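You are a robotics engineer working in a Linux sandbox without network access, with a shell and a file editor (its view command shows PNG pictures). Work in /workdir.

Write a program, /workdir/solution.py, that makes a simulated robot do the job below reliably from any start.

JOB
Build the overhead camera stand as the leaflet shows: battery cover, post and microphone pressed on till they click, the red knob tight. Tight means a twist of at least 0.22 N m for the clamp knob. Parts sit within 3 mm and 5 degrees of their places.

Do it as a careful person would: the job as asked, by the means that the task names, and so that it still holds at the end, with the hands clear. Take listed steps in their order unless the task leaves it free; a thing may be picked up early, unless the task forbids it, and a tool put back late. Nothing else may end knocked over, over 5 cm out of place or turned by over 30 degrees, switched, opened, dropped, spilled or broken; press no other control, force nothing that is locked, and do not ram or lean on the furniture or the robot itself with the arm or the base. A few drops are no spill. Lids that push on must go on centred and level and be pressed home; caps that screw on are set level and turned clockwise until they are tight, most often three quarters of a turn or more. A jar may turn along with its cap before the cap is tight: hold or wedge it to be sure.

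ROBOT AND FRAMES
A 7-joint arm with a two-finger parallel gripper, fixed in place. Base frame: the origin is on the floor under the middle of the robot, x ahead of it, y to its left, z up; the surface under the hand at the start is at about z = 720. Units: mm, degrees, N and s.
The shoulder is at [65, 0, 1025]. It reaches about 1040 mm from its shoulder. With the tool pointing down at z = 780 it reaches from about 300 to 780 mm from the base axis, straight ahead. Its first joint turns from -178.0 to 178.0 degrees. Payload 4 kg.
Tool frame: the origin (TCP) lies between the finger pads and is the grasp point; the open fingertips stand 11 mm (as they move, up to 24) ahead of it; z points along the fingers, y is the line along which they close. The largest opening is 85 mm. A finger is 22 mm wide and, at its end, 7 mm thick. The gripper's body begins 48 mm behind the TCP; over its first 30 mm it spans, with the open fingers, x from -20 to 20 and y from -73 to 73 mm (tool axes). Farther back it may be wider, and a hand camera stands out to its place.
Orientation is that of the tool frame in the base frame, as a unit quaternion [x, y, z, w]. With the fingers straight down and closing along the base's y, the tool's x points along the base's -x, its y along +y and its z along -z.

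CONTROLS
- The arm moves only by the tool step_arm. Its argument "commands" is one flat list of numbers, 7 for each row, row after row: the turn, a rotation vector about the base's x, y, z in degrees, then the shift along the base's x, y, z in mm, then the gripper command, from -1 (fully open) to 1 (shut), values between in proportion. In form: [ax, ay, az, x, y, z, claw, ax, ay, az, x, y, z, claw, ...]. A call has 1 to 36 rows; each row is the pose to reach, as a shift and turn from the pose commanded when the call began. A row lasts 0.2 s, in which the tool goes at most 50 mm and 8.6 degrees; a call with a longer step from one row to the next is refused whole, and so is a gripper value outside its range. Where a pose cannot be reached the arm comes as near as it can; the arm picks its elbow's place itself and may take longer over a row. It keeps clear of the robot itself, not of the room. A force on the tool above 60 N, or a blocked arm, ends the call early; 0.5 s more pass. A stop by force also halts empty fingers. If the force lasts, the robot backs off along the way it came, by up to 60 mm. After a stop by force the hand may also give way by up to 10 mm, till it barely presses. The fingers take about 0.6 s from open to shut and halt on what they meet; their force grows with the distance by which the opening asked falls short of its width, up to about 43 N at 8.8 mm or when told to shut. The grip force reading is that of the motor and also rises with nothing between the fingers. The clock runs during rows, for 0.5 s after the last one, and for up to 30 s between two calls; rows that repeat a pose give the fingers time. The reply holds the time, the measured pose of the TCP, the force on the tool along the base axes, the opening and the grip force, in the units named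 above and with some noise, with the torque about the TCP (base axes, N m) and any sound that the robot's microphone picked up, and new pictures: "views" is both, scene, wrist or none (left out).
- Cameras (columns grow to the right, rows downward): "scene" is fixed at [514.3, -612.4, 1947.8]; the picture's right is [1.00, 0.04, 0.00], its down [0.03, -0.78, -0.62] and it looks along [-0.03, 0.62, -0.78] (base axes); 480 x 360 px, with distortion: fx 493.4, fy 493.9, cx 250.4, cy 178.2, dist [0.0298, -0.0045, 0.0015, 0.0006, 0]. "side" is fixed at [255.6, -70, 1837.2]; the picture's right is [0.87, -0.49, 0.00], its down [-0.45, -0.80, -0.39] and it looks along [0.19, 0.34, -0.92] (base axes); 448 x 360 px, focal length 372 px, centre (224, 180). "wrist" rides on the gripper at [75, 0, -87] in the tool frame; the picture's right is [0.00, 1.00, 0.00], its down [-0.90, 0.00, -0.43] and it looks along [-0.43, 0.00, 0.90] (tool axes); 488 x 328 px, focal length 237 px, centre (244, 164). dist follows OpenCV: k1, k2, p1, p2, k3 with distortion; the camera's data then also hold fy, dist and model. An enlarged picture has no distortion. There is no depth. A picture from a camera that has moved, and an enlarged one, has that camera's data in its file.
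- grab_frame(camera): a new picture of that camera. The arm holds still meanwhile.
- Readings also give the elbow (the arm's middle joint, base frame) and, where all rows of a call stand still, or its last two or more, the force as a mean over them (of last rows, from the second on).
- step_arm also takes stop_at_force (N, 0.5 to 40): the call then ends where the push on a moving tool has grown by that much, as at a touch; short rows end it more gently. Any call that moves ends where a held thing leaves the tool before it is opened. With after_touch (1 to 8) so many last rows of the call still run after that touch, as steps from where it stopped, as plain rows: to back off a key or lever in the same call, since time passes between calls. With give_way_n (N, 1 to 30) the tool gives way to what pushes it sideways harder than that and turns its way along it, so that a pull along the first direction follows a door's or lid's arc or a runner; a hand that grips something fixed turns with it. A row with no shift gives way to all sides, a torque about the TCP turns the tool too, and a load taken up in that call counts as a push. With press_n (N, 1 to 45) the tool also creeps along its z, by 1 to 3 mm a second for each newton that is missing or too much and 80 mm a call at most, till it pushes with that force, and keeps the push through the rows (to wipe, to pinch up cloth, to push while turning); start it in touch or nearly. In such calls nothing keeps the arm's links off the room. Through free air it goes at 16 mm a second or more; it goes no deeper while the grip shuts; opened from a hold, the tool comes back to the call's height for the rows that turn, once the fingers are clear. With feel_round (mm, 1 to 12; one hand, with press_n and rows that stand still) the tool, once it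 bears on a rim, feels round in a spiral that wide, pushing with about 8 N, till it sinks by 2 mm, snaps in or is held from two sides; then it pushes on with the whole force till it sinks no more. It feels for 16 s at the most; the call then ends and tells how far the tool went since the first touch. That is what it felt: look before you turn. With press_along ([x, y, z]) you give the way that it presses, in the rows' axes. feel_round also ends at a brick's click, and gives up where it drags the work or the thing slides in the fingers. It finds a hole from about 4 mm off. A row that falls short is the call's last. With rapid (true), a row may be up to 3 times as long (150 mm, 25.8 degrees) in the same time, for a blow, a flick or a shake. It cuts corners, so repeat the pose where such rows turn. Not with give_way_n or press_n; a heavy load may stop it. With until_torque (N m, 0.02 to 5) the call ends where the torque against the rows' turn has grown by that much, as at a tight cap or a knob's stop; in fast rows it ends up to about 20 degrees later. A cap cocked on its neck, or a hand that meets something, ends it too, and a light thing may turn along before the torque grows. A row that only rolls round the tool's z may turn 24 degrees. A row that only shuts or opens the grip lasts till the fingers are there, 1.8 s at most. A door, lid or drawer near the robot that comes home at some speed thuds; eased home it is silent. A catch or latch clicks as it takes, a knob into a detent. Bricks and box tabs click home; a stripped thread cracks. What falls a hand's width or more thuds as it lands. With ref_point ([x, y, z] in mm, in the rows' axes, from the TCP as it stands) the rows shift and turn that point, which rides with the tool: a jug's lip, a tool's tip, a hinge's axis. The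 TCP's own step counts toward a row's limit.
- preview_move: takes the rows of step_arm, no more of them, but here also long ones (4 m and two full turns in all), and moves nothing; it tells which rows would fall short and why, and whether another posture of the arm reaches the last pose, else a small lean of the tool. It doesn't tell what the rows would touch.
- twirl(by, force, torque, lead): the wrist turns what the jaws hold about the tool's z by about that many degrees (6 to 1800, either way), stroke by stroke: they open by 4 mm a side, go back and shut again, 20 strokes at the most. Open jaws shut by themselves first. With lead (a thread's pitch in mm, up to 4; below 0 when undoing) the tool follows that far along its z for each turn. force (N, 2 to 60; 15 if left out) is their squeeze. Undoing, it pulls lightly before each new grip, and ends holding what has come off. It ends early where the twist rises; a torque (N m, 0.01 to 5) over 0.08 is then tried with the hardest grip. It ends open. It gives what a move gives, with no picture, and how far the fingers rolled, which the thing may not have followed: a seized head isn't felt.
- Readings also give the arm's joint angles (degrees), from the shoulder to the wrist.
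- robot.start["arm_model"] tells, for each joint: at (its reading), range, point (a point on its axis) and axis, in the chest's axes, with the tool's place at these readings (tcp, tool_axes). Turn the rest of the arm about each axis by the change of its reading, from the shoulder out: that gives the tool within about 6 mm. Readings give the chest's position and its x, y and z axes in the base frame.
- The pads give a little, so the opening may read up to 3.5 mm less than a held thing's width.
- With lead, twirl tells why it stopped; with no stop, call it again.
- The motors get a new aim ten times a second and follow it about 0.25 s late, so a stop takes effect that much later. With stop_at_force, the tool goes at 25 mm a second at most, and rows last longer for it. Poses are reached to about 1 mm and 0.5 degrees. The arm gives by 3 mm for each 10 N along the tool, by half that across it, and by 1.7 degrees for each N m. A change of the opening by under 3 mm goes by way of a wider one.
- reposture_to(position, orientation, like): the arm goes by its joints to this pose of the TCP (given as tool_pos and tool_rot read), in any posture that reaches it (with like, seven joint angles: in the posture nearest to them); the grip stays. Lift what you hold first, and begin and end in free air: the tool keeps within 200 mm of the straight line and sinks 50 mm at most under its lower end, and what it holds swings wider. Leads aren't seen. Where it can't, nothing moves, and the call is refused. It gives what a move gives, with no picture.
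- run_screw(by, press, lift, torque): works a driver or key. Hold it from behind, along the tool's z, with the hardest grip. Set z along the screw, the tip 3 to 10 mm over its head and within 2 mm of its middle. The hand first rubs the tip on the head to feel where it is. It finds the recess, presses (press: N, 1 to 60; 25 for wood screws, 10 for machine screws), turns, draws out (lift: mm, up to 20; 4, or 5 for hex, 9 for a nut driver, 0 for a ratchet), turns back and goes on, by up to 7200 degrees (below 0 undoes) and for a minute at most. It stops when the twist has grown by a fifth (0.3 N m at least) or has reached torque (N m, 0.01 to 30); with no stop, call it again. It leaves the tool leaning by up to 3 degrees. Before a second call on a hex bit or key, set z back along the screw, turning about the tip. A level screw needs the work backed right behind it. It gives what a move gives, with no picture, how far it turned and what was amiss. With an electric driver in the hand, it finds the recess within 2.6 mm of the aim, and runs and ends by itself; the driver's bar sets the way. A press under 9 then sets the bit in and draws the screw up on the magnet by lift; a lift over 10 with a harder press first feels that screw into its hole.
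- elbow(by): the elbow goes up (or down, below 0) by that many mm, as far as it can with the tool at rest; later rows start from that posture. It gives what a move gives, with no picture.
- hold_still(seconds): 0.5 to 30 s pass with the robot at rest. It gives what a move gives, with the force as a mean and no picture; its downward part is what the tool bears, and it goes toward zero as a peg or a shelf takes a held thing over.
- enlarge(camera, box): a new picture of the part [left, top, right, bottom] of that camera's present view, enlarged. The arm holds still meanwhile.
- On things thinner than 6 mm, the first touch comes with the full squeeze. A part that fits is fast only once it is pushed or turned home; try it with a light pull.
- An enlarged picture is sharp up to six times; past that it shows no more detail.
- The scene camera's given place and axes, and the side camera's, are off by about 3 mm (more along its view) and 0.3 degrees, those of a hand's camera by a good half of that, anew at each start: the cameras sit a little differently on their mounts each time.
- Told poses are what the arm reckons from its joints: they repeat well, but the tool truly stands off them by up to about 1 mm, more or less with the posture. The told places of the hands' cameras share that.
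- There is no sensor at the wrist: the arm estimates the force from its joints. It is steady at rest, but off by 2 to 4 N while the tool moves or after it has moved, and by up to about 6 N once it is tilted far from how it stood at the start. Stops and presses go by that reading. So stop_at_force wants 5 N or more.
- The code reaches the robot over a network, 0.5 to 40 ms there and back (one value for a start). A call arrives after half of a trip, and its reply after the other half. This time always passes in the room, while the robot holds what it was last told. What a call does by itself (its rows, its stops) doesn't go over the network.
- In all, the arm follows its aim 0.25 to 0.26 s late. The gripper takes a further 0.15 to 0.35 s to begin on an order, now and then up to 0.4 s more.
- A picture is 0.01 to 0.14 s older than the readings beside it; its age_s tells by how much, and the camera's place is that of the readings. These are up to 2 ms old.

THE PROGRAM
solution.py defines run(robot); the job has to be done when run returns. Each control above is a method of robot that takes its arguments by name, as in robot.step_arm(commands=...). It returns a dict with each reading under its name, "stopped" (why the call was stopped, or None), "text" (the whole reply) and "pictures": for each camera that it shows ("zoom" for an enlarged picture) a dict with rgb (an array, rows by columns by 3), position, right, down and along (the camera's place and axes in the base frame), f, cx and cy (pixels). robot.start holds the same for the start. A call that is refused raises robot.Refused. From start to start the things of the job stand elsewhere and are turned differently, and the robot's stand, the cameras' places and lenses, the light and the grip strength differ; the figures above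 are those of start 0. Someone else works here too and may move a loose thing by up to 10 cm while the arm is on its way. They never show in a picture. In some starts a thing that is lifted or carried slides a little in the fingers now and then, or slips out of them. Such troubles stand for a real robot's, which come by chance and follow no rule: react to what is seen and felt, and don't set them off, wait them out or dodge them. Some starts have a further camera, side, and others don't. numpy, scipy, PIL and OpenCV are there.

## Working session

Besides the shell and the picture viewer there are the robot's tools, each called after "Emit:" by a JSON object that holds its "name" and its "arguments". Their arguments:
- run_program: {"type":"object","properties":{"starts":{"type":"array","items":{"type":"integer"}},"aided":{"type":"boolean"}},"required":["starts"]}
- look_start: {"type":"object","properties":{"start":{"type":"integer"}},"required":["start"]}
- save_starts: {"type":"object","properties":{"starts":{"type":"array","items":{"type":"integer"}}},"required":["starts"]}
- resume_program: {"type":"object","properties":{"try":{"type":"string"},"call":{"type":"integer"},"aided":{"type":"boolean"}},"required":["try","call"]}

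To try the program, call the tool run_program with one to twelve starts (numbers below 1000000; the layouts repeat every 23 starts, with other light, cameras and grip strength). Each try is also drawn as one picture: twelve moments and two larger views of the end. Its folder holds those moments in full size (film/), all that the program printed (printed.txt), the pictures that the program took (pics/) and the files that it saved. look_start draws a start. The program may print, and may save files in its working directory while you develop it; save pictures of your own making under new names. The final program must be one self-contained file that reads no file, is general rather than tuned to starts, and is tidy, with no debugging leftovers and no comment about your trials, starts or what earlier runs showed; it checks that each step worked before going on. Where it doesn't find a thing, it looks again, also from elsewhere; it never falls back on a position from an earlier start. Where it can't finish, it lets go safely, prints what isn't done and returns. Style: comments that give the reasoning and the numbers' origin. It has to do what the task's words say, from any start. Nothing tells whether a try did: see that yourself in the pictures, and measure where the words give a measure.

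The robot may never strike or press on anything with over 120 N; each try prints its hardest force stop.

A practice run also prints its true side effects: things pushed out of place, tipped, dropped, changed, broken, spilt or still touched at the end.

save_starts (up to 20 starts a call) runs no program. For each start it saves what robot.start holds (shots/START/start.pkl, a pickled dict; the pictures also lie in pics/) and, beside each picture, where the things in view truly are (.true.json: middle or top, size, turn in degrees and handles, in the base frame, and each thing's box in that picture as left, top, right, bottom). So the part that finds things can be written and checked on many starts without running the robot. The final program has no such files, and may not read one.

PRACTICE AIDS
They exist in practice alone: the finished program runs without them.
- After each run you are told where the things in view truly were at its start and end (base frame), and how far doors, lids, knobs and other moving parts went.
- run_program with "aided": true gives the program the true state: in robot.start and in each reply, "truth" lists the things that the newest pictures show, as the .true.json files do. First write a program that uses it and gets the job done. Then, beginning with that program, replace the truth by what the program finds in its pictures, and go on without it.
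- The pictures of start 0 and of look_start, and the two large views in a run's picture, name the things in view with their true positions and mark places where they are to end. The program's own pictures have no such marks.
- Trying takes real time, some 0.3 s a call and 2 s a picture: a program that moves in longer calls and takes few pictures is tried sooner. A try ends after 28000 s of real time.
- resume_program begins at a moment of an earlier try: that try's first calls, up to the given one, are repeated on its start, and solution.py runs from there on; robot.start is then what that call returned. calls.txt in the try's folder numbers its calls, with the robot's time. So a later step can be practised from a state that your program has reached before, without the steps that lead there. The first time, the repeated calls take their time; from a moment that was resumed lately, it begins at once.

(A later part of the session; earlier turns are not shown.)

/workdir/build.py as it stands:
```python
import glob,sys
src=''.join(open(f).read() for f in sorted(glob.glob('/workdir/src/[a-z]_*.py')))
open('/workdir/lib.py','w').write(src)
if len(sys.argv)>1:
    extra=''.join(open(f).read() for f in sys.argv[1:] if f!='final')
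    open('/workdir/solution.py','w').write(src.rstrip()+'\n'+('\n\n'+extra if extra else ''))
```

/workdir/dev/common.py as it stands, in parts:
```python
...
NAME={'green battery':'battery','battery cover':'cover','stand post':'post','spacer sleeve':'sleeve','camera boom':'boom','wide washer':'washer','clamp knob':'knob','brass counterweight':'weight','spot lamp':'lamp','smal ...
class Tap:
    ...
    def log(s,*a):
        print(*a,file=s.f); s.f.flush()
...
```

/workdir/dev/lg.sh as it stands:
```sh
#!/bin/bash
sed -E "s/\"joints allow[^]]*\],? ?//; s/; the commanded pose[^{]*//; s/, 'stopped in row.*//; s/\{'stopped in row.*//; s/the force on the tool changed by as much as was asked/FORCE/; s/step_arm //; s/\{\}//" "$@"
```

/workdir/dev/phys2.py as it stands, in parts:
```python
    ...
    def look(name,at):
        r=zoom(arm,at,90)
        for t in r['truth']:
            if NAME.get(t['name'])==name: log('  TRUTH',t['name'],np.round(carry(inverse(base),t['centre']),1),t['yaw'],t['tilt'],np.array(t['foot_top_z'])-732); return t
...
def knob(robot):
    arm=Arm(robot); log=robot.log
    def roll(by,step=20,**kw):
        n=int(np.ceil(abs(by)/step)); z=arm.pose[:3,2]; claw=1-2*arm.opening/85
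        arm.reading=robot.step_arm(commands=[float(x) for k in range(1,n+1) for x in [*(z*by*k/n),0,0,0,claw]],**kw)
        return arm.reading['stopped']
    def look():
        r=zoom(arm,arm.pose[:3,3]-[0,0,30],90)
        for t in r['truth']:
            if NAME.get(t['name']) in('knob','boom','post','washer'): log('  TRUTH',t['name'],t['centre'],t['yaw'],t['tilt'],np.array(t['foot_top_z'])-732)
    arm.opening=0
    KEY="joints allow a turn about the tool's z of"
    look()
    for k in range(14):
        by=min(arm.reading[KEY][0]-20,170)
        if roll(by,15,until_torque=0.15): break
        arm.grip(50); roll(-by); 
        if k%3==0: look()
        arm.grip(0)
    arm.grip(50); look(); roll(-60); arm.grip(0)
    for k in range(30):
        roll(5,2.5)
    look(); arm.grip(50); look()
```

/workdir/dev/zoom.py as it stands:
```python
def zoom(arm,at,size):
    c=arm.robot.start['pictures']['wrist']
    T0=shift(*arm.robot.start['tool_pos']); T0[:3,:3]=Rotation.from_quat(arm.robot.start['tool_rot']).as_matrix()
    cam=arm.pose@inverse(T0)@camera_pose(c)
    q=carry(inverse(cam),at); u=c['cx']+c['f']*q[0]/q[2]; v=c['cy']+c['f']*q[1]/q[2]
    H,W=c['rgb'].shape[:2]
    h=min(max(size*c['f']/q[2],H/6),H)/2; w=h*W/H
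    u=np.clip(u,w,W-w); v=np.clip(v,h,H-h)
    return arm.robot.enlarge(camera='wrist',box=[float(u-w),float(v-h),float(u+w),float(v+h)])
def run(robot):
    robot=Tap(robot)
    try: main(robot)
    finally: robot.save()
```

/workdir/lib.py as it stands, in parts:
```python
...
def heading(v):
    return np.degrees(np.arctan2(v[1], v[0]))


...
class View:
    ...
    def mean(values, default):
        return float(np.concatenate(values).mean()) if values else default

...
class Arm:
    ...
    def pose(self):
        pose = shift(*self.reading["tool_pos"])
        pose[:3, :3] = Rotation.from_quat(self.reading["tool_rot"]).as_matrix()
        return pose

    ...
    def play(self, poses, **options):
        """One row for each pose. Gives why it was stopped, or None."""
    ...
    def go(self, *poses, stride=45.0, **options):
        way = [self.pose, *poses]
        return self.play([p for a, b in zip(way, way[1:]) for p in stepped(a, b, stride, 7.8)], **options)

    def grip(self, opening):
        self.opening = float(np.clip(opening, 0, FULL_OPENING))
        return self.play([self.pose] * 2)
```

Emit:
{"name": "resume_program", "arguments": {"try": "006_start7", "call": 172, "aided": true}}

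```text
start 7: the program crashed; ended at 242 s after 0 calls; force stops 0; side effects: stand knob is still touched; picture: runs/008_start7/film.png
truly, at the start (base frame, mm): green battery middle [177.0, 327.0, 745.0], turned -98.0 degrees; green battery middle [120.0, 387.0, 745.0], turned 116.0 degrees; spacer sleeve middle [203.0, 554.0, 778.0], turned 116.0 degrees; camera boom middle [341.0, 280.0, 751.0], turned -45.0 degrees; wide washer middle [487.0, 162.0, 741.0], turned -45.0 degrees; brass counterweight middle [358.0, 150.0, 731.0], turned -149.0 degrees; spot lamp middle [750.0, 114.0, 736.0], turned 60.0 degrees; small camera middle [485.0, 72.0, 754.0], turned 64.0 degrees; foam windscreen middle [711.0, 228.0, 752.0], turned 27.0 degrees; battery cover middle [62.0, 497.0, 760.0], turned 137.0 degrees; stand post middle [53.0, 610.0, 801.0], turned -136.0 degrees; clamp knob middle [646.0, 280.0, 745.0], turned -19.0 degrees; pencil microphone middle [204.0, 643.0, 769.0], turned -45.0 degrees; camera parts board middle [402.0, 346.0, 740.0], turned -45.0 degrees; camera stand base middle [441.0, 385.0, 752.0], turned -45.0 degrees
truly, at the end (base frame, mm): green battery middle [438.0, 318.0, 769.0], turned -169.0 degrees; green battery middle [476.0, 283.0, 774.0], turned 45.0 degrees; spacer sleeve middle [444.0, 431.0, 826.0], turned 135.0 degrees; camera boom middle [469.0, 407.0, 890.0], turned -45.0 degrees; wide washer middle [445.0, 431.0, 897.0], turned 30.0 degrees; brass counterweight middle [358.0, 150.0, 731.0], turned -149.0 degrees; spot lamp middle [750.0, 114.0, 736.0], turned 60.0 degrees; small camera middle [485.0, 72.0, 754.0], turned 64.0 degrees; foam windscreen middle [711.0, 229.0, 752.0], turned 27.0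 degrees; battery cover middle [449.0, 315.0, 801.0], turned -45.0 degrees; stand post middle [445.0, 431.0, 826.0], turned -135.0 degrees; clamp knob middle [445.0, 431.0, 917.0], turned 45.0 degrees; pencil microphone middle [204.0, 643.0, 769.0], turned -45.0 degrees; camera stand base middle [441.0, 385.0, 752.0], turned -45.0 degrees; camera parts board middle [402.0, 346.0, 740.0], turned -45.0 degrees; camera stand leaflet middle [660.0, 562.0, 853.0], turned -61.0 degrees
truly, parts that move: door lever turns from 0 (shut) to 40 (open) degrees: -0 at the start, -0 to -0 on the way, -0 at the end
Traceback (most recent call last):
  File "solution.py", line 819, in run
    try: main(robot)
         ~~~~^^^^^^^
  File "solution.py", line 822, in main
    if robot.start['t']>100: return knob(robot)
                                    ~~~~^^^^^^^
  File "solution.py", line 876, in knob
    look()
    ~~~~^^
  File "solution.py", line 871, in look
    r=zoom(arm,arm.pose[:3,3]-[0,0,30],90)
  File "solution.py", line 809, in zoom
    c=arm.robot.start['pictures']['wrist']
      ~~~~~~~~~~~~~~~~~~~~~~~~~~~^^^^^^^^^
KeyError: 'wrist'
```

```bash
cd /workdir && python3 - <<'EOF'
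s=open('dev/zoom.py').read()
s=s.replace("    robot=Tap(robot)\n","    if 'wrist' not in robot.start['pictures']: robot.start['pictures']['wrist']=robot.grab_frame(camera='wrist')['pictures']['wrist']\n    robot=Tap(robot)\n")
open('dev/zoom.py','w').write(s)
EOF
python3 build.py dev/common.py dev/zoom.py dev/phys2.py; dev/lg.sh runs/007_start7/log.txt | grep -v "^   mic\|^   foam" | sed -E "s/ M \[[^]]*\]//; s/ t [0-9.]+//" | cut -c1-130 | head -120
```

```text
  1 7  [203.5, 642.8, 949.5] F [-0.5, -0.9, -0.7] w 42.2 0.1  
  2 4  [204.5, 643.6, 809.0] F [-0.6, -0.1, 0.2] w 42.2 0.1  
  3 1  [203.4, 642.1, 800.5] F [-0.3, -0.3, 1.4] w 42.2 0.1  
  4 1  [204.8, 643.5, 795.5] F [-0.4, -0.4, 0.6] w 42.2 0.1  
   err [0.8 0.5 0. ]
  5 2  [204.7, 643.4, 795.6] F [-0.8, -0.4, 0.9] w 17.9 42.1  {'mean force': [-0.54, -0.43, 0.8], }
  6 4  [204.6, 643.3, 950.6] F [0.4, 0.1, -1.1] w 17.9 41.6  
  7 6  [337.4, 416.1, 948.7] F [0.5, 0.8, -1.5] w 17.9 42.0  
  8 3  [339.9, 417.6, 840.4] F [-1.5, 0.2, -0.4] w 17.9 41.6  
  9 1  [338.0, 416.3, 832.7] F [-0.7, 0.7, 0.1] w 17.9 41.5  
  10 1  [338.3, 417.1, 827.8] F [-0.3, 0.1, 0.6] w 17.9 42.3  
   err [-0.17  0.28  0.3 ]
  11 1  [338.9, 417.2, 825.5] F [-0.1, -0.3, -0.5] w 17.9 42.0  
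  12 1  [338.7, 416.8, 823.5] F [-1.1, 0.2, 0.1] w 17.9 41.9  
  13 1  [338.5, 416.3, 821.6] F [0.2, -1.3, -0.3] w 17.9 41.8  
  14 1  [338.4, 417.2, 819.1] F [0.4, -1.8, -0.5] w 17.9 41.9  
  15 1  [338.5, 417.0, 818.1] F [0.1, -1.6, 0.4] w 17.9 42.3  
  16 1  [338.5, 416.9, 815.5] F [-0.3, -1.3, 0.9] w 17.9 41.5  
  17 1  [338.2, 416.8, 813.0] F [-0.6, -1.0, -1.0] w 17.9 41.6  
  18 1  [338.4, 416.8, 812.0] F [-0.6, -0.7, -1.1] w 17.9 41.8  
  19 1  [338.7, 416.5, 809.4] F [-0.7, -0.3, -1.0] w 17.9 41.6  
  20 1  [338.8, 416.9, 808.5] F [-1.1, -0.9, 1.5] w 17.9 42.2  
  21 1  [338.4, 416.6, 807.6] F [-1.2, -1.8, 7.0] w 17.9 41.8  {'heard': 'snap'}
  22 2  [338.4, 416.6, 807.6] F [-0.1, -0.9, 0.4] w 40.3 0.2  {'mean force': [-0.04, -0.82, 0.57], }
  23 2  [338.2, 416.7, 864.3] F [0.4, -0.4, -1.0] w 40.3 0.0  
  TRUTH pencil microphone [-94.8 -49.5  50. ] -45.0 0 [12. 87.]
===== light
  25 12  [711.2, 228.0, 950.1] F [-1.4, 0.4, -0.8] w 56.3 0.1  
  26 4  [711.1, 227.7, 779.6] F [-0.1, 0.2, -0.8] w 56.3 0.0  
  27 1  [711.1, 228.6, 773.5] F [-1.5, -0.7, 0.4] w 56.3 0.1  
  28 1  [710.7, 227.3, 767.5] F [-0.7, 0.0, -0.6] w 56.3 0.0  
   err [-0.3 -0.7  0. ]
  29 2  [710.7, 227.4, 767.6] F [-1.0, 0.1, -0.3] w 32.0 1.0 stopped in row 2: the held thing left the tool{'mean force': [-0.81, 
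  30 6  [711.0, 227.0, 818.3] F [0.1, -0.7, -2.2] w 32.0 0.6  
  31 3  [710.5, 227.2, 949.1] F [-0.3, 0.2, 1.1] w 32.0 1.6  
  32 10  [338.5, 416.8, 950.3] F [0.6, 0.3, -0.8] w 32.0 1.6  
  33 2  [338.6, 416.5, 870.4] F [-1.4, -0.4, -0.3] w 32.0 1.5  
  34 1  [339.2, 417.4, 864.8] F [-1.1, -0.4, -0.1] w 32.0 1.4  
  35 1  [338.3, 417.0, 858.3] F [-1.7, -0.1, 0.9] w 32.0 1.3  
   err [-0.17  0.18 -0.2 ]
  TRUTH foam windscreen [-95.5 -50.2 110. ] 29.0 0 [ 89. 130.]
  37 1  [338.3, 415.9, 856.4] F [-1.2, 0.1, 1.2] w 32.0 1.3  
  38 1  [337.9, 417.5, 853.9] F [-0.7, -0.3, 0.3] w 32.0 1.4  
  39 1  [339.5, 416.6, 849.5] F [-0.8, -0.4, 0.8] w 32.0 1.4  
  40 1  [338.1, 416.8, 848.4] F [-0.9, -0.4, 0.5] w 32.0 2.2  
  TRUTH foam windscreen [-95.5 -50.2  99. ] 30.0 1 [ 78. 119.]
  42 1  [338.0, 416.6, 844.1] F [-0.7, 0.2, 0.7] w 32.0 1.6  
  43 1  [338.8, 416.6, 842.2] F [-0.2, -0.1, 0.6] w 32.0 1.8  
  44 1  [339.0, 416.5, 838.4] F [-0.2, 0.3, 0.7] w 32.0 1.9  
  45 1  [337.9, 417.6, 834.8] F [0.3, -1.2, 1.8] w 32.0 1.2  
  TRUTH foam windscreen [-95.5 -50.2  83. ] 28.0 2 [ 63. 104.]
  47 1  [338.9, 416.9, 832.5] F [-0.8, 0.5, 1.2] w 32.0 1.4  
  48 1  [338.7, 416.9, 830.5] F [-0.2, -0.3, 2.0] w 32.0 1.6  
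  49 1  [338.1, 416.3, 826.2] F [0.0, 0.4, 2.9] w 32.0 1.6  
  50 1  [338.1, 416.2, 822.2] F [-0.4, -0.8, 0.3] w 31.4 1.3  
  TRUTH foam windscreen [-94.  -50.2  81. ] 30.0 0 [ 61. 101.]
  52 2  [338.0, 417.4, 823.3] F [-0.2, -1.1, -0.3] w 49.9 0.1  {'mean force': [-0.22, -1.37, -0.2], }
  53 2  [339.0, 416.5, 873.7] F [-1.1, 0.3, -0.9] w 49.9 0.1  
  TRUTH foam windscreen [-95.5 -50.2  81. ] 30.0 0 [ 61. 101.]
  55 2  [338.6, 416.6, 873.4] F [-0.8, -0.7, 0.0] w 0.0 33.7  {'mean force': [-0.7, -0.43, 0.17], }
  56 1  [338.1, 417.1, 887.6] F [-0.8, 0.4, -1.6] w 0.0 33.9  
  57 31 {'stop_at_force': 5} [338.7, 417.0, 856.3] F [-2.3, -0.1, 0.3] w 0.0 31.7 stopped in row 24: FORCE
  58 2  [338.7, 416.5, 906.7] F [-1.2, 0.1, -1.2] w 0.0 33.6  
  59 2  [338.9, 416.7, 907.0] F [-1.1, -0.4, -0.9] w 56.0 0.0  {'mean force': [-1.15, -0.53, -0.72], }
  TRUTH foam windscreen [-95.5 -50.2  81. ] 30.0 0 [ 61. 101.]
===== medium
  61 2  [337.9, 417.7, 950.1] F [-1.1, -0.5, -0.8] w 56.0 0.0  
  62 3  [338.4, 416.9, 840.6] F [-0.9, -0.2, 0.9] w 56.0 0.1  
  63 1  [337.2, 416.3, 834.1] F [-0.6, 0.2, 0.0] w 56.0 0.0  
  64 1  [337.9, 417.2, 827.8] F [-1.7, -1.1, -0.1] w 56.0 0.0  
   err [-0.1  0.2 -0.7]
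  65 2  [338.1, 417.1, 828.1] F [-2.1, -1.1, -0.1] w 30.4 4.4  {'mean force': [-1.89, -1.0, -0.1], }
  66 6  [338.1, 417.4, 877.8] F [-0.4, -0.4, -1.6] w 30.4 3.8  {'heard': 'pop'}
  67 2  [338.1, 416.6, 950.7] F [-0.5, -0.4, -1.2] w 30.4 5.0  
  68 1  [338.7, 417.8, 949.2] F [-0.8, -0.3, -0.2] w 30.4 4.6  
  69 2  [339.0, 417.1, 871.8] F [-1.2, 0.1, -1.5] w 30.4 4.5  
  70 1  [337.7, 415.9, 863.3] F [-0.3, -0.2, 0.1] w 30.4 4.8  
  71 1  [339.0, 417.3, 859.0] F [-1.6, 0.2, 0.7] w 30.4 4.9  
   err [0.53 0.48 0.5 ]
  TRUTH foam windscreen [-94.8 -49.5 112. ] 30.0 0 [ 92. 132.]
  73 1  [338.6, 417.1, 856.6] F [-1.5, 0.5, 0.2] w 30.4 4.7  
  74 1  [337.8, 416.0, 853.4] F [-0.2, -0.3, 0.0] w 30.4 4.5  
  75 1  [338.7, 417.0, 850.1] F [0.1, 0.5, 0.3] w 30.4 4.7  
  76 1  [338.7, 417.1, 847.8] F [-0.8, -0.7, 0.5] w 30.4 4.3  
  TRUTH foam windscreen [-94.8 -49.5 101. ] 30.0 0 [ 81. 121.]
  78 1  [339.1, 417.0, 844.5] F [-0.5, -0.1, 0.5] w 30.4 5.0  
  79 1  [337.9, 416.3, 841.7] F [-0.6, 0.1, -0.5] w 30.4 4.4  
  80 1  [338.5, 416.4, 838.4] F [-1.4, 0.3, -0.6] w 30.1 5.0  
  81 1  [338.5, 417.6, 835.1] F [-1.0, -1.1, -0.6] w 30.4 4.6  
  TRUTH foam windscreen [-94.8 -49.5  88. ] 30.0 0 [ 68. 108.]
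  83 1  [338.6, 416.4, 832.7] F [-0.5, 0.9, 0.4] w 30.4 4.6  
  84 1  [338.3, 416.9, 829.6] F [-0.4, 0.8, 0.7] w 30.1 5.1  
  85 1  [338.2, 417.0, 828.8] F [-1.1, 0.4, 3.4] w 30.4 4.9  {'heard': 'snap'}
  86 1  [338.2, 416.9, 825.1] F [-2.9, -1.1, 7.5] w 30.1 5.6  
  TRUTH foam windscreen [-94.8 -49.5  81. ] 30.0 0 [ 61. 101.]
  88 2  [338.1, 416.8, 825.1] F [-1.0, 0.6, 0.1] w 49.9 0.1  {'mean force': [-1.13, 0.65, 0.13], }
  89 2  [338.9, 416.4, 871.1] F [-1.6, -0.7, -0.5] w 49.9 0.0  
  TRUTH foam windscreen [-94.8 -49.5  81. ] 30.0 0 [ 61. 101.]
  91 2  [339.1, 416.6, 871.3] F [-1.4, -0.5, 0.0] w 0.0 30.0  {'mean force': [-1.38, -0.53, -0.03], }
  92 1  [338.5, 416.9, 887.3] F [-0.9, 0.0, -1.5] w 0.0 29.4  
  93 30 {'stop_at_force': 5} [338.1, 417.2, 856.3] F [-0.9, -0.3, 0.1] w 0.0 29.7 stopped in row 24: FORCE
  94 2  [338.2, 416.6, 906.5] F [-0.9, -1.2, -2.5] w 0.0 29.6  
  95 2  [338.3, 416.9, 906.6] F [-0.9, -1.3, -2.6] w 56.3 0.0  {'mean force': [-0.96, -1.34, -2.37], }
  TRUTH foam windscreen [-95.5 -50.2  81. ] 30.0 0 [ 61. 101.]
===== drop
  97 2  [338.0, 417.1, 950.3] F [-0.4, -0.8, -0.7] w 56.3 0.1  
  98 3  [337.8, 416.8, 840.2] F [-1.6, -0.8, -0.7] w 56.3 0.0  
  99 1  [337.9, 416.6, 834.2] F [-0.8, -1.7, -0.1] w 56.3 0.0  
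  100 1  [338.1, 417.1, 828.7] F [-0.9, 0.4, 0.5] w 56.3 0.1  
   err [0.1 0.1 0.2]
  101 2  [338.0, 417.0, 828.7] F [-0.6, 0.8, 0.5] w 30.1 12.2  {'mean force': [-0.86, 0.59, 0.62], }
  102 6  [338.3, 417.2, 879.3] F [-1.6, 0.2, -2.0] w 30.1 11.7  {'heard': 'pop'}
  103 2  [338.0, 417.7, 949.6] F [-0.7, 0.0, -1.8] w 30.1 11.1  
  104 1  [338.7, 416.6, 949.4] F [-2.2, 0.4, -0.5] w 30.1 12.0  
  105 2  [338.3, 416.6, 871.2] F [-1.0, -1.1, -1.0] w 30.1 11.8  
  106 1  [338.7, 416.7, 863.8] F [-0.4, 0.6, -0.1] w 30.1 11.9  
  107 1  [338.9, 416.7, 858.3] F [0.1, 0.6, -0.4] w 30.1 11.7  
   err [ 0.43 -0.12 -0.2 ]
  TRUTH foam windscreen [-94.8 -49.5 111. ] 31.0 0 [ 91. 131.]
  109 1  [338.3, 416.5, 852.8] F [-0.4, -0.1, 0.4] w 30.1 11.8  
```

Emit:
{"name": "resume_program", "arguments": {"try": "006_start7", "call": 172, "aided": true}}

```text
start 7: the program ran to its end; ended at 289 s after 45 calls; force stops 0; side effects: none; picture: runs/009_start7/film.png
truly, at the start (base frame, mm): green battery middle [177.0, 327.0, 745.0], turned -98.0 degrees; green battery middle [120.0, 387.0, 745.0], turned 116.0 degrees; spacer sleeve middle [203.0, 554.0, 778.0], turned 116.0 degrees; camera boom middle [341.0, 280.0, 751.0], turned -45.0 degrees; wide washer middle [487.0, 162.0, 741.0], turned -45.0 degrees; brass counterweight middle [358.0, 150.0, 731.0], turned -149.0 degrees; spot lamp middle [750.0, 114.0, 736.0], turned 60.0 degrees; small camera middle [485.0, 72.0, 754.0], turned 64.0 degrees; foam windscreen middle [711.0, 228.0, 752.0], turned 27.0 degrees; battery cover middle [62.0, 497.0, 760.0], turned 137.0 degrees; stand post middle [53.0, 610.0, 801.0], turned -136.0 degrees; clamp knob middle [646.0, 280.0, 745.0], turned -19.0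 degrees; pencil microphone middle [204.0, 643.0, 769.0], turned -45.0 degrees; camera parts board middle [402.0, 346.0, 740.0], turned -45.0 degrees; camera stand base middle [441.0, 385.0, 752.0], turned -45.0 degrees
truly, at the end (base frame, mm): green battery middle [476.0, 282.0, 774.0], turned 45.0 degrees; spacer sleeve middle [444.0, 431.0, 826.0], turned 135.0 degrees; camera boom middle [469.0, 407.0, 890.0], turned -45.0 degrees; wide washer middle [445.0, 431.0, 897.0], turned 30.0 degrees; brass counterweight middle [358.0, 150.0, 731.0], turned -149.0 degrees; spot lamp middle [750.0, 114.0, 736.0], turned 60.0 degrees; small camera middle [485.0, 72.0, 754.0], turned 64.0 degrees; foam windscreen middle [711.0, 229.0, 752.0], turned 27.0 degrees; battery cover middle [449.0, 315.0, 801.0], turned -45.0 degrees; stand post middle [445.0, 431.0, 826.0], turned -135.0 degrees; clamp knob middle [445.0, 431.0, 916.0], turned 29.0 degrees; pencil microphone middle [204.0, 643.0, 769.0], turned -45.0 degrees; camera stand base middle [441.0, 385.0, 752.0], turned -45.0 degrees; camera parts board middle [402.0, 346.0, 740.0], turned -45.0 degrees; camera stand leaflet middle [660.0, 562.0, 853.0], turned -61.0 degrees
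```

```bash
cd /workdir; dev/lg.sh runs/009_start7/log.txt | sed -E "s/ t [0-9.]+//; s/\{'mean force[^]]*\], \}//" | cut -c1-190;  dev/lg.sh runs/007_start7/log.txt | grep "=====\|TRUTH" | tail -12
```

```text
  TRUTH camera boom [468.0, 407.0, 890.0] -45.0 5 [129. 186.]
  TRUTH wide washer [445.0, 431.0, 897.0] 30.0 5 [162. 168.]
  TRUTH stand post [445.0, 431.0, 826.0] -135.0 0 [ 13. 176.]
  TRUTH clamp knob [445.0, 431.0, 917.0] 45.0 0 [172. 198.]
  2 12 {'until_torque': 0.15} [444.9, 431.3, 940.2] F [-0.1, 0.0, -3.2] M [0.38, 0.06, 0.11] w 38.1 42.0  
  3 2  [445.0, 430.5, 941.2] F [0.0, -0.3, -0.4] M [0.13, 0.02, 0.02] w 50.6 0.1  
  4 9  [445.2, 430.3, 940.6] F [0.2, 0.1, -0.3] M [0.29, 0.19, -0.26] w 50.6 0.0  
  TRUTH camera boom [468.0, 407.0, 890.0] -45.0 5 [129. 186.]
  TRUTH wide washer [445.0, 431.0, 897.0] 30.0 5 [162. 168.]
  TRUTH stand post [445.0, 431.0, 826.0] -135.0 0 [ 13. 176.]
  TRUTH clamp knob [445.0, 431.0, 917.0] -125.0 0 [172. 198.]
  6 2  [445.1, 430.8, 940.5] F [-0.1, 0.5, -0.1] M [0.23, 0.05, -0.26] w 37.1 41.8  
  7 12 {'until_torque': 0.15} [444.7, 430.8, 940.3] F [-1.2, -0.3, 0.4] M [0.07, -0.11, 0.24] w 37.1 41.2 stopped in row 5: the torque grew by the amount asked
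  8 2  [444.7, 430.8, 940.2] F [-0.7, -0.1, -0.2] M [0.12, 0.01, 0.29] w 49.9 0.0  
  TRUTH camera boom [468.0, 407.0, 890.0] -45.0 5 [129. 186.]
  TRUTH wide washer [445.0, 431.0, 897.0] 30.0 5 [162. 168.]
  TRUTH stand post [445.0, 431.0, 826.0] -135.0 0 [ 13. 176.]
  TRUTH clamp knob [445.0, 431.0, 917.0] 178.0 0 [172. 198.]
  10 3  [444.8, 430.4, 940.0] F [-0.3, -0.6, -0.7] M [0.31, 0.11, -0.14] w 49.9 0.1  
  11 2  [445.3, 430.4, 940.2] F [0.6, -0.9, -1.0] M [0.28, 0.13, -0.16] w 37.1 41.9  
  12 2  [445.2, 430.3, 940.2] F [-0.2, 0.2, -1.5] M [0.16, 0.07, -0.13] w 37.1 41.7  
  13 2  [445.2, 430.3, 940.2] F [0.0, -0.5, -0.4] M [0.1, 0.0, 0.0] w 37.1 41.5  
  14 2  [445.2, 430.3, 940.2] F [-0.6, -0.4, -0.9] M [0.04, -0.04, -0.16] w 37.1 41.8  
  15 2  [445.1, 430.3, 940.1] F [-0.6, -1.0, -0.6] M [0.12, -0.02, -0.04] w 37.1 42.0  
  16 2  [445.1, 430.3, 940.1] F [-0.7, -0.3, -0.4] M [-0.06, 0.09, 0.06] w 37.1 41.9  
  17 2  [445.0, 430.2, 940.1] F [-0.8, 0.7, -0.3] M [0.07, 0.11, -0.08] w 37.1 42.1  
  18 2  [445.0, 430.3, 940.1] F [-1.1, -0.7, -0.2] M [0.27, -0.1, 0.0] w 37.1 41.9  
  19 2  [444.9, 430.3, 940.1] F [-0.8, -0.6, -0.6] M [0.2, 0.03, -0.17] w 37.1 41.3  
  20 2  [444.8, 430.2, 940.1] F [-1.8, -0.7, -0.3] M [0.37, -0.15, -0.17] w 37.1 41.4  
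  21 2  [444.8, 430.2, 940.0] F [-0.6, 0.1, 0.1] M [0.21, -0.12, -0.02] w 37.1 41.8  
  22 2  [444.7, 430.2, 940.0] F [-1.3, 1.1, -0.9] M [0.12, -0.09, 0.09] w 37.1 42.1  
  23 2  [444.6, 430.3, 940.0] F [-0.6, 0.3, -0.9] M [0.01, -0.01, 0.15] w 37.1 41.7  
  24 2  [444.6, 430.3, 940.0] F [-1.3, -0.6, 0.3] M [0.17, 0.03, 0.07] w 37.1 41.6  
  25 2  [444.5, 430.3, 940.0] F [-0.5, -0.4, -0.2] M [0.05, -0.12, 0.25] w 37.1 41.3  
  26 2  [444.5, 430.3, 939.9] F [-0.9, 0.0, -0.8] M [0.0, -0.25, 0.19] w 37.1 41.1  
  27 2  [444.4, 430.3, 939.9] F [-0.2, -0.2, -1.0] M [-0.04, -0.09, 0.19] w 37.1 41.9  
  28 2  [444.4, 430.4, 939.9] F [-0.4, 0.5, -0.4] M [0.02, -0.04, 0.01] w 37.1 41.8  
  29 2  [444.3, 430.4, 939.9] F [-0.8, 0.0, -0.6] M [0.19, 0.02, 0.02] w 37.1 41.6  
  30 2  [444.3, 430.5, 939.9] F [-0.1, 0.1, 0.2] M [0.1, -0.03, 0.16] w 37.1 41.5  
  31 2  [444.4, 430.6, 939.9] F [-2.1, -0.2, -2.7] M [0.13, -0.03, 0.21] w 37.1 41.7  
  32 2  [444.3, 430.6, 939.8] F [-0.1, 0.0, -3.8] M [0.16, 0.08, 0.04] w 37.1 41.3  
  33 2  [444.3, 430.7, 939.8] F [-0.3, -0.2, -3.8] M [0.17, 0.02, 0.01] w 37.1 41.6  
  34 2  [444.3, 430.7, 939.8] F [-1.6, -0.6, -3.9] M [0.11, -0.13, -0.2] w 37.1 41.2  
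  35 2  [444.3, 430.8, 939.8] F [-0.6, 0.4, -3.2] M [-0.02, 0.03, -0.08] w 37.1 41.2  
  36 2  [444.3, 431.1, 939.4] F [0.4, 0.1, -3.8] M [0.16, -0.15, -0.04] w 37.1 41.2  
  37 2  [444.4, 431.1, 939.4] F [-1.4, -0.1, -4.3] M [0.12, -0.08, -0.03] w 37.1 40.9  
  38 2  [444.4, 431.1, 939.3] F [-0.8, 0.0, -4.2] M [0.17, -0.02, -0.06] w 37.1 41.7  
  39 2  [444.4, 431.0, 939.3] F [-1.3, 2.2, -4.3] M [0.17, 0.12, 0.08] w 37.1 41.1  
  40 2  [444.4, 431.2, 939.3] F [-2.8, 1.9, -3.6] M [0.21, 0.29, 0.08] w 37.1 41.5  
  41 2  [444.4, 431.1, 939.3] F [-1.1, 2.5, -3.5] M [0.23, 0.13, -0.03] w 37.1 41.0  
  TRUTH camera boom [469.0, 407.0, 890.0] -45.0 5 [129. 186.]
  TRUTH wide washer [445.0, 431.0, 897.0] 30.0 5 [162. 168.]
  TRUTH stand post [445.0, 431.0, 826.0] -135.0 0 [ 13. 176.]
  TRUTH clamp knob [445.0, 431.0, 916.0] 29.0 0 [171. 197.]
  43 2  [444.4, 431.3, 938.4] F [-0.6, -0.9, 0.6] M [0.3, 0.11, -0.1] w 49.9 0.0  
  TRUTH camera boom [469.0, 407.0, 890.0] -45.0 5 [129. 186.]
  TRUTH wide washer [445.0, 431.0, 897.0] 30.0 5 [162. 168.]
  TRUTH stand post [445.0, 431.0, 826.0] -135.0 0 [ 13. 176.]
  TRUTH clamp knob [445.0, 431.0, 916.0] 29.0 0 [171. 197.]
===== drop
  TRUTH foam windscreen [-94.8 -49.5 111. ] 31.0 0 [ 91. 131.]
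  TRUTH foam windscreen [-94.  -50.2 105. ] 30.0 0 [ 85. 125.]
  TRUTH foam windscreen [-94.  -50.2  82. ] 30.0 0 [ 62. 102.]
  TRUTH foam windscreen [-94.8 -49.5  81. ] 30.0 0 [ 61. 101.]
===== top
  TRUTH foam windscreen [-94.8 -49.5  81. ] 31.0 0 [ 61. 101.]
  TRUTH foam windscreen [-94.8 -49.5  81. ] 31.0 0 [ 61. 101.]
  TRUTH foam windscreen [-94.8 -49.5  81. ] 31.0 0 [ 61. 101.]
  TRUTH foam windscreen [-95.5 -48.8  81. ] 30.0 4 [ 60. 103.]
  TRUTH foam windscreen [-94.8 -49.5  81. ] 30.0 0 [ 61. 101.]
  TRUTH foam windscreen [-94.8 -49.5  81. ] 30.0 0 [ 61. 101.]
```

```bash
cd /workdir && python3 - <<'EOF'
s=open('dev/phys2.py').read()
s=s[:s.index("    look()\n    for k in range(14)")]
s=s.replace("""            if NAME.get(t['name']) in('knob','boom','post','washer'): log('  TRUTH',t['name'],t['centre'],t['yaw'],t['tilt'],np.array(t['foot_top_z'])-732)
""","""            if NAME.get(t['name'])=='knob': kn=t
        log('  TRUTH',[(NAME[t['name']],t['yaw'],t['tilt'],t['foot_top_z'][0]-732) for t in r['truth'] if NAME.get(t['name']) in('knob','boom','post','washer','base')],'tool',round(heading(arm.pose[:3,0]),1))
        return kn
""")
s+='''    look()
    for k in range(14):
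        by=min(arm.reading[KEY][0]-20,270)
        if roll(by,20,until_torque=0.9): break
        arm.grip(50); kn=look(); roll(-by); arm.grip(0)
        if kn['foot_top_z'][0]-732<=166: break
    for j in range(3):
        for k in range(27):
            roll(10,5); log('     tool',round(heading(arm.pose[:3,0]),1))
            if arm.reading['moment'][2]>0.4 or k%6==5: look()
            if arm.reading['moment'][2]>1.0 or 'heard' in arm.reading: break
        done=k<26
        arm.play([arm.pose]*5); arm.grip(50); look()
        if done: break
        roll(-270); arm.grip(0)
    arm.play([arm.pose]*25); look()
'''
open('dev/phys2.py','w').write(s)
EOF
python3 build.py dev/common.py dev/zoom.py dev/phys2.py; python3 -c "import solution"
```

```text
(no output)
```

Emit:
{"name": "resume_program", "arguments": {"try": "006_start7", "call": 172, "aided": true}}

```text
start 7: the program ran to its end; ended at 380 s after 85 calls; force stops 0; side effects: none; picture: runs/010_start7/film.png
truly, at the start (base frame, mm): green battery middle [177.0, 327.0, 745.0], turned -98.0 degrees; green battery middle [120.0, 387.0, 745.0], turned 116.0 degrees; spacer sleeve middle [203.0, 554.0, 778.0], turned 116.0 degrees; camera boom middle [341.0, 280.0, 751.0], turned -45.0 degrees; wide washer middle [487.0, 162.0, 741.0], turned -45.0 degrees; brass counterweight middle [358.0, 150.0, 731.0], turned -149.0 degrees; spot lamp middle [750.0, 114.0, 736.0], turned 60.0 degrees; small camera middle [485.0, 72.0, 754.0], turned 64.0 degrees; foam windscreen middle [711.0, 228.0, 752.0], turned 27.0 degrees; battery cover middle [62.0, 497.0, 760.0], turned 137.0 degrees; stand post middle [53.0, 610.0, 801.0], turned -136.0 degrees; clamp knob middle [646.0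, 280.0, 745.0], turned -19.0 degrees; pencil microphone middle [204.0, 643.0, 769.0], turned -45.0 degrees; camera parts board middle [402.0, 346.0, 740.0], turned -45.0 degrees; camera stand base middle [441.0, 385.0, 752.0], turned -45.0 degrees
truly, at the end (base frame, mm): green battery middle [477.0, 281.0, 774.0], turned 45.0 degrees; spacer sleeve middle [445.0, 431.0, 826.0], turned 131.0 degrees; camera boom middle [466.0, 406.0, 891.0], turned -50.0 degrees; wide washer middle [445.0, 432.0, 895.0], turned 9.0 degrees; brass counterweight middle [358.0, 150.0, 731.0], turned -149.0 degrees; spot lamp middle [750.0, 114.0, 736.0], turned 60.0 degrees; small camera middle [485.0, 72.0, 754.0], turned 64.0 degrees; foam windscreen middle [711.0, 228.0, 752.0], turned 27.0 degrees; battery cover middle [449.0, 315.0, 801.0], turned -45.0 degrees; stand post middle [445.0, 431.0, 826.0], turned -138.0 degrees; clamp knob middle [445.0, 431.0, 910.0], turned 0.0 degrees; pencil microphone middle [204.0, 643.0, 769.0], turned -45.0 degrees; camera stand base middle [441.0, 385.0, 752.0], turned -45.0 degrees; camera parts board middle [402.0, 346.0, 740.0], turned -45.0 degrees; camera stand leaflet middle [660.0, 562.0, 853.0], turned -61.0 degrees
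```

```bash
cd /workdir; dev/lg.sh runs/010_start7/log.txt | sed -E "s/ t [0-9.]+//; s/\{'mean force[^]]*\], \}//; s/'//g" | grep -v "^     tool" | cut -c1-170
```

```text
  TRUTH [(boom, -45.0, 5, 129.0), (washer, 30.0, 5, 162.0), (post, -135.0, 0, 13.0), (knob, 45.0, 0, 172.0), (base, -45.0, 0, 0.0)] tool 134.8
  2 14 {until_torque: 0.9} [445.3, 431.1, 939.8] F [-1.0, -1.3, -4.9] M [0.43, -0.12, 0.09] w 38.1 42.0  
  3 2  [444.9, 431.1, 941.0] F [-0.5, -1.2, -0.5] M [0.4, -0.08, 0.04] w 50.6 0.0  
  TRUTH [(boom, -45.0, 5, 129.0), (washer, 30.0, 5, 162.0), (post, -135.0, 0, 13.0), (knob, 135.0, 0, 171.0), (base, -45.0, 0, 0.0)] tool -134.7
  5 14  [445.2, 430.2, 941.1] F [-0.8, 0.6, -0.4] M [0.0, -0.08, 0.24] w 50.6 0.1  
  6 2  [444.8, 431.0, 940.7] F [-0.6, 0.7, -0.7] M [-0.04, 0.05, 0.28] w 38.1 41.3  
  7 14 {until_torque: 0.9} [445.0, 431.0, 939.7] F [-0.6, -0.7, -2.7] M [0.07, -0.17, -0.04] w 38.1 41.2  
  8 2  [444.9, 430.3, 940.8] F [-0.9, 0.3, -0.9] M [0.0, -0.07, -0.07] w 50.6 0.1  
  TRUTH [(boom, -45.0, 5, 129.0), (washer, 30.0, 5, 162.0), (post, -135.0, 0, 13.0), (knob, -135.0, 0, 170.0), (base, -45.0, 0, 0.0)] tool -134.7
  10 14  [445.7, 430.5, 940.7] F [-1.9, 0.0, 0.0] M [0.14, -0.17, -0.08] w 50.6 0.1  
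  11 2  [445.4, 430.4, 941.5] F [-1.2, -0.6, 1.8] M [0.22, -0.21, -0.02] w 38.1 41.7  
  12 14 {until_torque: 0.9} [445.4, 431.5, 940.4] F [1.7, 3.2, -0.6] M [0.04, -0.16, 0.09] w 38.1 41.2  
  13 2  [445.0, 431.0, 940.5] F [-0.6, -0.3, -0.9] M [0.22, -0.07, 0.02] w 50.6 0.1  
  TRUTH [(boom, -45.0, 5, 129.0), (washer, 30.0, 5, 162.0), (post, -135.0, 0, 13.0), (knob, -45.0, 0, 170.0), (base, -45.0, 0, 0.0)] tool -134.6
  15 14  [445.4, 431.1, 941.0] F [-0.3, -0.2, -1.4] M [-0.04, -0.05, -0.18] w 50.6 0.1  
  16 2  [445.0, 431.0, 940.9] F [0.0, -0.2, -0.7] M [-0.03, -0.01, -0.17] w 38.1 41.9  
  17 14 {until_torque: 0.9} [445.0, 431.1, 939.7] F [-0.8, 2.1, -2.1] M [0.15, -0.11, 0.0] w 38.1 41.3  
  18 2  [444.9, 430.7, 940.6] F [-0.4, -0.1, 0.7] M [0.25, -0.08, 0.02] w 50.6 0.1  
  TRUTH [(boom, -45.0, 5, 129.0), (washer, 30.0, 5, 162.0), (post, -135.0, 0, 13.0), (knob, 45.0, 0, 169.0), (base, -45.0, 0, 0.0)] tool -135.0
  20 14  [445.7, 430.6, 941.2] F [-1.2, 0.2, -0.1] M [0.1, -0.17, 0.21] w 50.6 0.1  
  21 2  [445.3, 430.7, 941.1] F [-1.0, 0.3, 0.0] M [0.12, -0.12, 0.23] w 38.1 41.5  
  22 14 {until_torque: 0.9} [445.1, 431.2, 940.0] F [0.4, 3.1, -0.5] M [-0.03, -0.03, 0.3] w 38.1 41.7  
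  23 2  [445.0, 431.0, 940.9] F [-0.8, 0.3, -0.5] M [-0.05, -0.09, 0.34] w 50.6 0.0  
  TRUTH [(boom, -45.0, 5, 129.0), (washer, 33.0, 5, 162.0), (post, -135.0, 0, 13.0), (knob, 135.0, 0, 168.0), (base, -45.0, 0, 0.0)] tool -134.9
  25 14  [444.8, 430.7, 941.3] F [-0.7, 0.4, -1.0] M [0.03, -0.13, 0.14] w 50.6 0.1  
  26 2  [445.6, 430.2, 940.4] F [-0.1, 0.3, -0.6] M [-0.06, -0.24, 0.08] w 38.1 41.8  
  27 14 {until_torque: 0.9} [445.4, 431.3, 939.5] F [-0.9, 1.1, -0.8] M [0.38, -0.1, -0.02] w 38.1 41.4  
  28 2  [445.3, 430.8, 940.9] F [-0.2, -0.3, -1.3] M [0.24, -0.01, 0.05] w 50.6 0.1  
  TRUTH [(boom, -46.0, 4, 131.0), (washer, 15.0, 4, 162.0), (post, -135.0, 0, 13.0), (knob, -136.0, 0, 167.0), (base, -45.0, 0, 0.0)] tool -134.8
  30 14  [445.7, 430.8, 941.9] F [-0.9, -0.1, 0.2] M [0.1, -0.2, 0.0] w 50.6 0.1  
  31 2  [445.1, 430.8, 941.4] F [-0.1, 0.6, -0.5] M [0.22, 0.09, 0.03] w 38.1 41.8  
  32 14 {until_torque: 0.9} [444.8, 431.1, 940.0] F [-0.6, -0.1, 0.2] M [-0.25, -0.15, -0.1] w 38.1 41.5  
  33 2  [445.1, 430.9, 941.3] F [-0.3, 0.7, 0.3] M [0.06, 0.02, -0.11] w 50.6 0.1  
  TRUTH [(boom, -46.0, 2, 136.0), (washer, 14.0, 2, 162.0), (post, -135.0, 0, 13.0), (knob, -46.0, 0, 166.0), (base, -45.0, 0, 0.0)] tool -134.8
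  35 14  [445.5, 430.3, 941.5] F [-0.4, 1.0, -0.7] M [0.14, 0.03, -0.05] w 50.6 0.1  
  36 2  [445.4, 431.0, 940.9] F [0.1, 1.2, -0.9] M [0.15, 0.24, 0.09] w 38.1 41.7  
  37 2  [445.3, 431.0, 940.9] F [0.8, 0.4, 0.5] M [0.04, 0.08, 0.23] w 38.1 41.6  
  38 2  [445.3, 431.0, 940.9] F [0.5, -0.8, 0.0] M [0.17, -0.05, 0.01] w 38.1 41.8  
  39 2  [445.4, 430.9, 940.8] F [-1.0, -0.3, -0.7] M [0.14, -0.49, 0.05] w 38.1 41.6  
  40 2  [445.4, 431.0, 940.8] F [0.0, -1.4, -0.3] M [0.29, -0.23, 0.11] w 38.1 41.7  
  41 2  [445.3, 431.0, 940.7] F [-0.4, -0.5, 0.4] M [0.2, -0.41, 0.11] w 38.1 41.9  
  42 2  [445.3, 431.0, 940.7] F [-0.5, 0.0, -0.8] M [0.17, -0.29, 0.01] w 38.1 41.9  
  TRUTH [(boom, -46.0, 1, 137.0), (washer, 14.0, 1, 162.0), (post, -135.0, 0, 13.0), (knob, -106.0, 0, 166.0), (base, -45.0, 0, 0.0)] tool 75.2
  44 2  [445.2, 430.9, 940.7] F [-1.2, -1.1, -0.4] M [0.23, -0.39, -0.02] w 38.1 41.6  
  45 2  [445.2, 430.9, 940.6] F [-1.2, 1.2, -0.3] M [-0.09, -0.35, -0.02] w 38.1 41.8  
  46 2  [445.2, 430.9, 940.6] F [-0.9, 1.1, -0.3] M [-0.04, -0.26, 0.18] w 38.1 41.8  
  47 2  [445.2, 430.9, 940.5] F [-0.5, 0.2, 0.3] M [-0.15, -0.35, 0.16] w 38.1 41.7  
  48 2  [445.2, 430.8, 940.5] F [0.3, 2.1, 1.2] M [-0.47, -0.3, 0.13] w 38.1 41.8  
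  49 2  [445.1, 430.8, 940.4] F [0.8, 1.3, 0.4] M [-0.23, 0.24, 0.29] w 38.1 41.6  
  TRUTH [(boom, -46.0, 1, 138.0), (washer, 14.0, 1, 162.0), (post, -135.0, 0, 13.0), (knob, -166.0, 0, 165.0), (base, -45.0, 0, 0.0)] tool 15.2
  51 2  [445.0, 430.8, 940.4] F [0.0, 1.0, -0.5] M [-0.13, -0.11, 0.1] w 38.1 41.5  
  52 2  [444.6, 430.6, 940.5] F [1.5, 2.7, -0.6] M [-0.38, 0.15, 0.03] w 38.1 41.6  
  53 2  [444.7, 430.6, 940.5] F [1.0, 2.7, -0.5] M [-0.18, 0.09, 0.11] w 38.1 41.5  
  54 2  [444.7, 430.6, 940.5] F [1.7, 1.2, 0.3] M [-0.13, 0.28, 0.28] w 38.1 42.0  
  55 2  [444.6, 430.6, 940.4] F [1.5, 2.1, -1.1] M [-0.15, 0.32, 0.12] w 38.1 41.8  
  56 2  [444.6, 430.5, 940.4] F [0.9, 1.7, -1.1] M [-0.24, 0.12, -0.11] w 38.1 41.5  
  TRUTH [(boom, -46.0, 0, 139.0), (washer, 13.0, 0, 162.0), (post, -135.0, 0, 13.0), (knob, 134.0, 0, 165.0), (base, -45.0, 0, 0.0)] tool -44.9
  58 2  [444.5, 430.6, 940.3] F [0.9, 1.7, -0.4] M [-0.19, 0.13, 0.12] w 38.1 42.2  
  59 2  [444.6, 430.7, 940.3] F [-0.5, 0.8, -2.7] M [-0.05, -0.28, 0.2] w 38.1 42.2  
  60 2  [444.6, 430.7, 940.3] F [0.2, 0.3, -2.8] M [-0.06, -0.08, 0.25] w 38.1 42.1  
  61 2  [444.5, 430.6, 940.2] F [0.2, 1.1, -3.0] M [-0.16, -0.03, 0.04] w 38.1 41.7  
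  62 2  [444.5, 430.7, 940.2] F [0.0, 0.1, -3.3] M [0.11, -0.07, 0.06] w 38.1 41.5  
  63 2  [444.6, 430.7, 940.2] F [-0.5, -0.6, -5.1] M [0.15, -0.31, -0.12] w 38.1 42.1  
  TRUTH [(boom, -47.0, 0, 140.0), (washer, 13.0, 0, 162.0), (post, -135.0, 0, 13.0), (knob, 74.0, 0, 165.0), (base, -45.0, 0, 0.0)] tool -104.7
  65 2  [444.5, 430.6, 940.1] F [-1.4, -0.5, -4.1] M [-0.06, -0.27, 0.01] w 38.1 42.2  
  66 2  [444.5, 430.6, 940.1] F [-1.7, 0.3, -3.2] M [-0.09, -0.26, 0.14] w 38.1 41.7  
  67 2  [444.4, 430.7, 940.1] F [-0.8, 0.1, -1.6] M [-0.08, -0.47, 0.1] w 38.1 41.6  
  68 5  [444.4, 430.7, 940.1] F [-1.1, 0.1, -2.2] M [-0.19, -0.45, 0.14] w 38.1 41.5  
  69 2  [444.9, 430.5, 940.7] F [0.1, 0.5, 0.6] M [-0.09, 0.04, 0.1] w 50.6 0.1  
  TRUTH [(boom, -47.0, 0, 140.0), (washer, 12.0, 0, 162.0), (post, -135.0, 0, 13.0), (knob, 44.0, 0, 165.0), (base, -45.0, 0, 0.0)] tool -134.8
  71 14  [445.1, 430.9, 941.1] F [-1.3, 0.6, -0.8] M [-0.11, -0.28, 0.08] w 50.6 0.1  
  72 2  [444.8, 430.6, 941.0] F [-2.0, 1.6, -0.7] M [-0.29, -0.26, 0.05] w 38.1 42.0  
  73 2  [444.8, 430.6, 940.9] F [0.4, -0.1, -0.7] M [0.21, -0.2, 0.13] w 38.1 41.7  
  74 2  [444.8, 430.6, 940.9] F [-0.6, -1.2, -0.1] M [0.37, -0.07, 0.24] w 38.1 42.0  
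  75 2  [444.7, 430.5, 940.9] F [-0.7, 0.9, -1.2] M [-0.05, -0.1, 0.34] w 38.1 42.1  
  76 2  [444.6, 430.6, 940.9] F [0.4, -1.2, -0.8] M [0.31, -0.32, 0.58] w 38.1 41.8  
  TRUTH [(boom, -47.0, 0, 140.0), (washer, 12.0, 0, 162.0), (post, -135.0, 0, 13.0), (knob, 5.0, 0, 165.0), (base, -45.0, 0, 0.0)] tool 96.5
  78 2  [444.8, 431.0, 941.0] F [0.6, -0.2, -1.2] M [0.21, 0.18, 0.61] w 38.1 41.7  {heard: pop}
  TRUTH [(boom, -51.0, 0, 140.0), (washer, 8.0, 0, 162.0), (post, -139.0, 0, 13.0), (knob, 0.0, 0, 165.0), (base, -45.0, 0, 0.0)] tool 86.3
  80 5  [444.8, 431.1, 941.0] F [0.6, 0.7, -0.9] M [0.2, 0.12, 0.45] w 38.1 42.1  {mean force: [0.86, 0.45, -1.03], heard: snap}
  81 2  [444.8, 430.8, 940.9] F [0.1, 0.3, -1.5] M [0.07, 0.14, 0.18] w 50.6 0.0  {mean force: [0.38, 0.28, -1.33], heard: pop}
  TRUTH [(boom, -50.0, 0, 140.0), (washer, 9.0, 0, 162.0), (post, -138.0, 0, 13.0), (knob, 0.0, 0, 165.0), (base, -45.0, 0, 0.0)] tool 85.0
  83 25  [444.8, 430.8, 940.9] F [0.4, 0.5, -1.2] M [0.06, 0.18, 0.19] w 50.6 0.1  
  TRUTH [(boom, -50.0, 0, 140.0), (washer, 9.0, 0, 162.0), (post, -138.0, 0, 13.0), (knob, 0.0, 0, 165.0), (base, -45.0, 0, 0.0)] tool 85.0
```

```bash
cd /workdir && grep "^     tool" runs/010_start7/log.txt | awk '{printf "%s ",$2}'; echo; head -3 runs/010_start7/calls.txt; tail -18 runs/010_start7/calls.txt | cut -c1-150
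```

```text
125.3 115.5 105.1 95.2 85.4 75.2 65.4 55.0 45.3 35.2 25.1 15.2 5.3 -4.9 -14.8 -24.8 -34.5 -44.9 -54.6 -64.8 -74.9 -84.7 -94.7 -104.7 -114.5 -124.8 -134.8 125.3 115.6 105.8 96.5 86.3 
1 6.0 s step_arm
2 6.0 s enlarge
3 6.7 s step_arm
240 356.6 s step_arm
241 358.1 s step_arm
242 360.2 s step_arm
243 360.2 s enlarge
244 365.0 s step_arm
245 366.4 s step_arm
246 367.3 s step_arm
247 368.2 s step_arm
248 369.1 s step_arm
249 370.1 s step_arm
250 370.1 s enlarge
251 371.1 s step_arm
252 371.1 s enlarge
253 372.6 s step_arm
254 374.0 s step_arm
255 374.0 s enlarge
256 379.5 s step_arm
257 379.6 s enlarge
```

```bash
cd /workdir && python3 - <<'EOF'
s=open('dev/phys2.py').read()
s=s[:s.index("    look()\n    for k in range(14)")]
s+='''    def mz():
        v=[]
        for _ in range(3):
            arm.reading=robot.r.hold_still(seconds=0.5); v.append(arm.reading['moment'][2])
        return v,round(heading(arm.pose[:3,0]),2),arm.reading['joint angles'][6]
    h0=heading(arm.pose[:3,0])
    for k in range(16):
        roll(4,2); first=arm.reading['moment'][2]; heard='heard' in arm.reading
        a=mz(); arm.grip(46); b=mz(); heard|='heard' in arm.reading
        log('STEP',4*(k+1),first,a,b,'torque',round(np.mean(a[0])-np.mean(b[0]),3),'lag',round(a[1]-h0+4*(k+1),2))
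        look()
        if heard: break
        arm.grip(0)
'''
open('dev/phys2.py','w').write(s)
EOF
python3 build.py dev/common.py dev/zoom.py dev/phys2.py; python3 -c "import solution"
```

```text
(no output)
```

Emit:
{"name": "resume_program", "arguments": {"try": "010_start7", "call": 244, "aided": true}}

```text
start 7: the program ran to its end; ended at 457 s after 90 calls; force stops 0; side effects: none; picture: runs/011_start7/film.png
truly, at the start (base frame, mm): green battery middle [177.0, 327.0, 745.0], turned -98.0 degrees; green battery middle [120.0, 387.0, 745.0], turned 116.0 degrees; spacer sleeve middle [203.0, 554.0, 778.0], turned 116.0 degrees; camera boom middle [341.0, 280.0, 751.0], turned -45.0 degrees; wide washer middle [487.0, 162.0, 741.0], turned -45.0 degrees; brass counterweight middle [358.0, 150.0, 731.0], turned -149.0 degrees; spot lamp middle [750.0, 114.0, 736.0], turned 60.0 degrees; small camera middle [485.0, 72.0, 754.0], turned 64.0 degrees; foam windscreen middle [711.0, 228.0, 752.0], turned 27.0 degrees; battery cover middle [62.0, 497.0, 760.0], turned 137.0 degrees; stand post middle [53.0, 610.0, 801.0], turned -136.0 degrees; clamp knob middle [646.0, 280.0, 745.0], turned -19.0 degrees; pencil microphone middle [204.0, 643.0, 769.0], turned -45.0 degrees; camera parts board middle [402.0, 346.0, 740.0], turned -45.0 degrees; camera stand base middle [441.0, 385.0, 752.0], turned -45.0 degrees
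truly, at the end (base frame, mm): green battery middle [477.0, 281.0, 773.0], turned 45.0 degrees; spacer sleeve middle [445.0, 431.0, 826.0], turned 130.0 degrees; camera boom middle [466.0, 406.0, 891.0], turned -51.0 degrees; wide washer middle [445.0, 432.0, 895.0], turned 8.0 degrees; brass counterweight middle [358.0, 150.0, 731.0], turned -149.0 degrees; spot lamp middle [750.0, 114.0, 736.0], turned 60.0 degrees; small camera middle [485.0, 72.0, 754.0], turned 64.0 degrees; foam windscreen middle [711.0, 229.0, 752.0], turned 27.0 degrees; battery cover middle [449.0, 315.0, 801.0], turned -45.0 degrees; stand post middle [445.0, 431.0, 826.0], turned -138.0 degrees; clamp knob middle [445.0, 431.0, 910.0], turned 12.0 degrees; pencil microphone middle [204.0, 643.0, 769.0], turned -45.0 degrees; camera stand base middle [441.0, 385.0, 752.0], turned -45.0 degrees; camera parts board middle [402.0, 346.0, 740.0], turned -45.0 degrees; camera stand leaflet middle [660.0, 562.0, 853.0], turned -61.0 degrees
```

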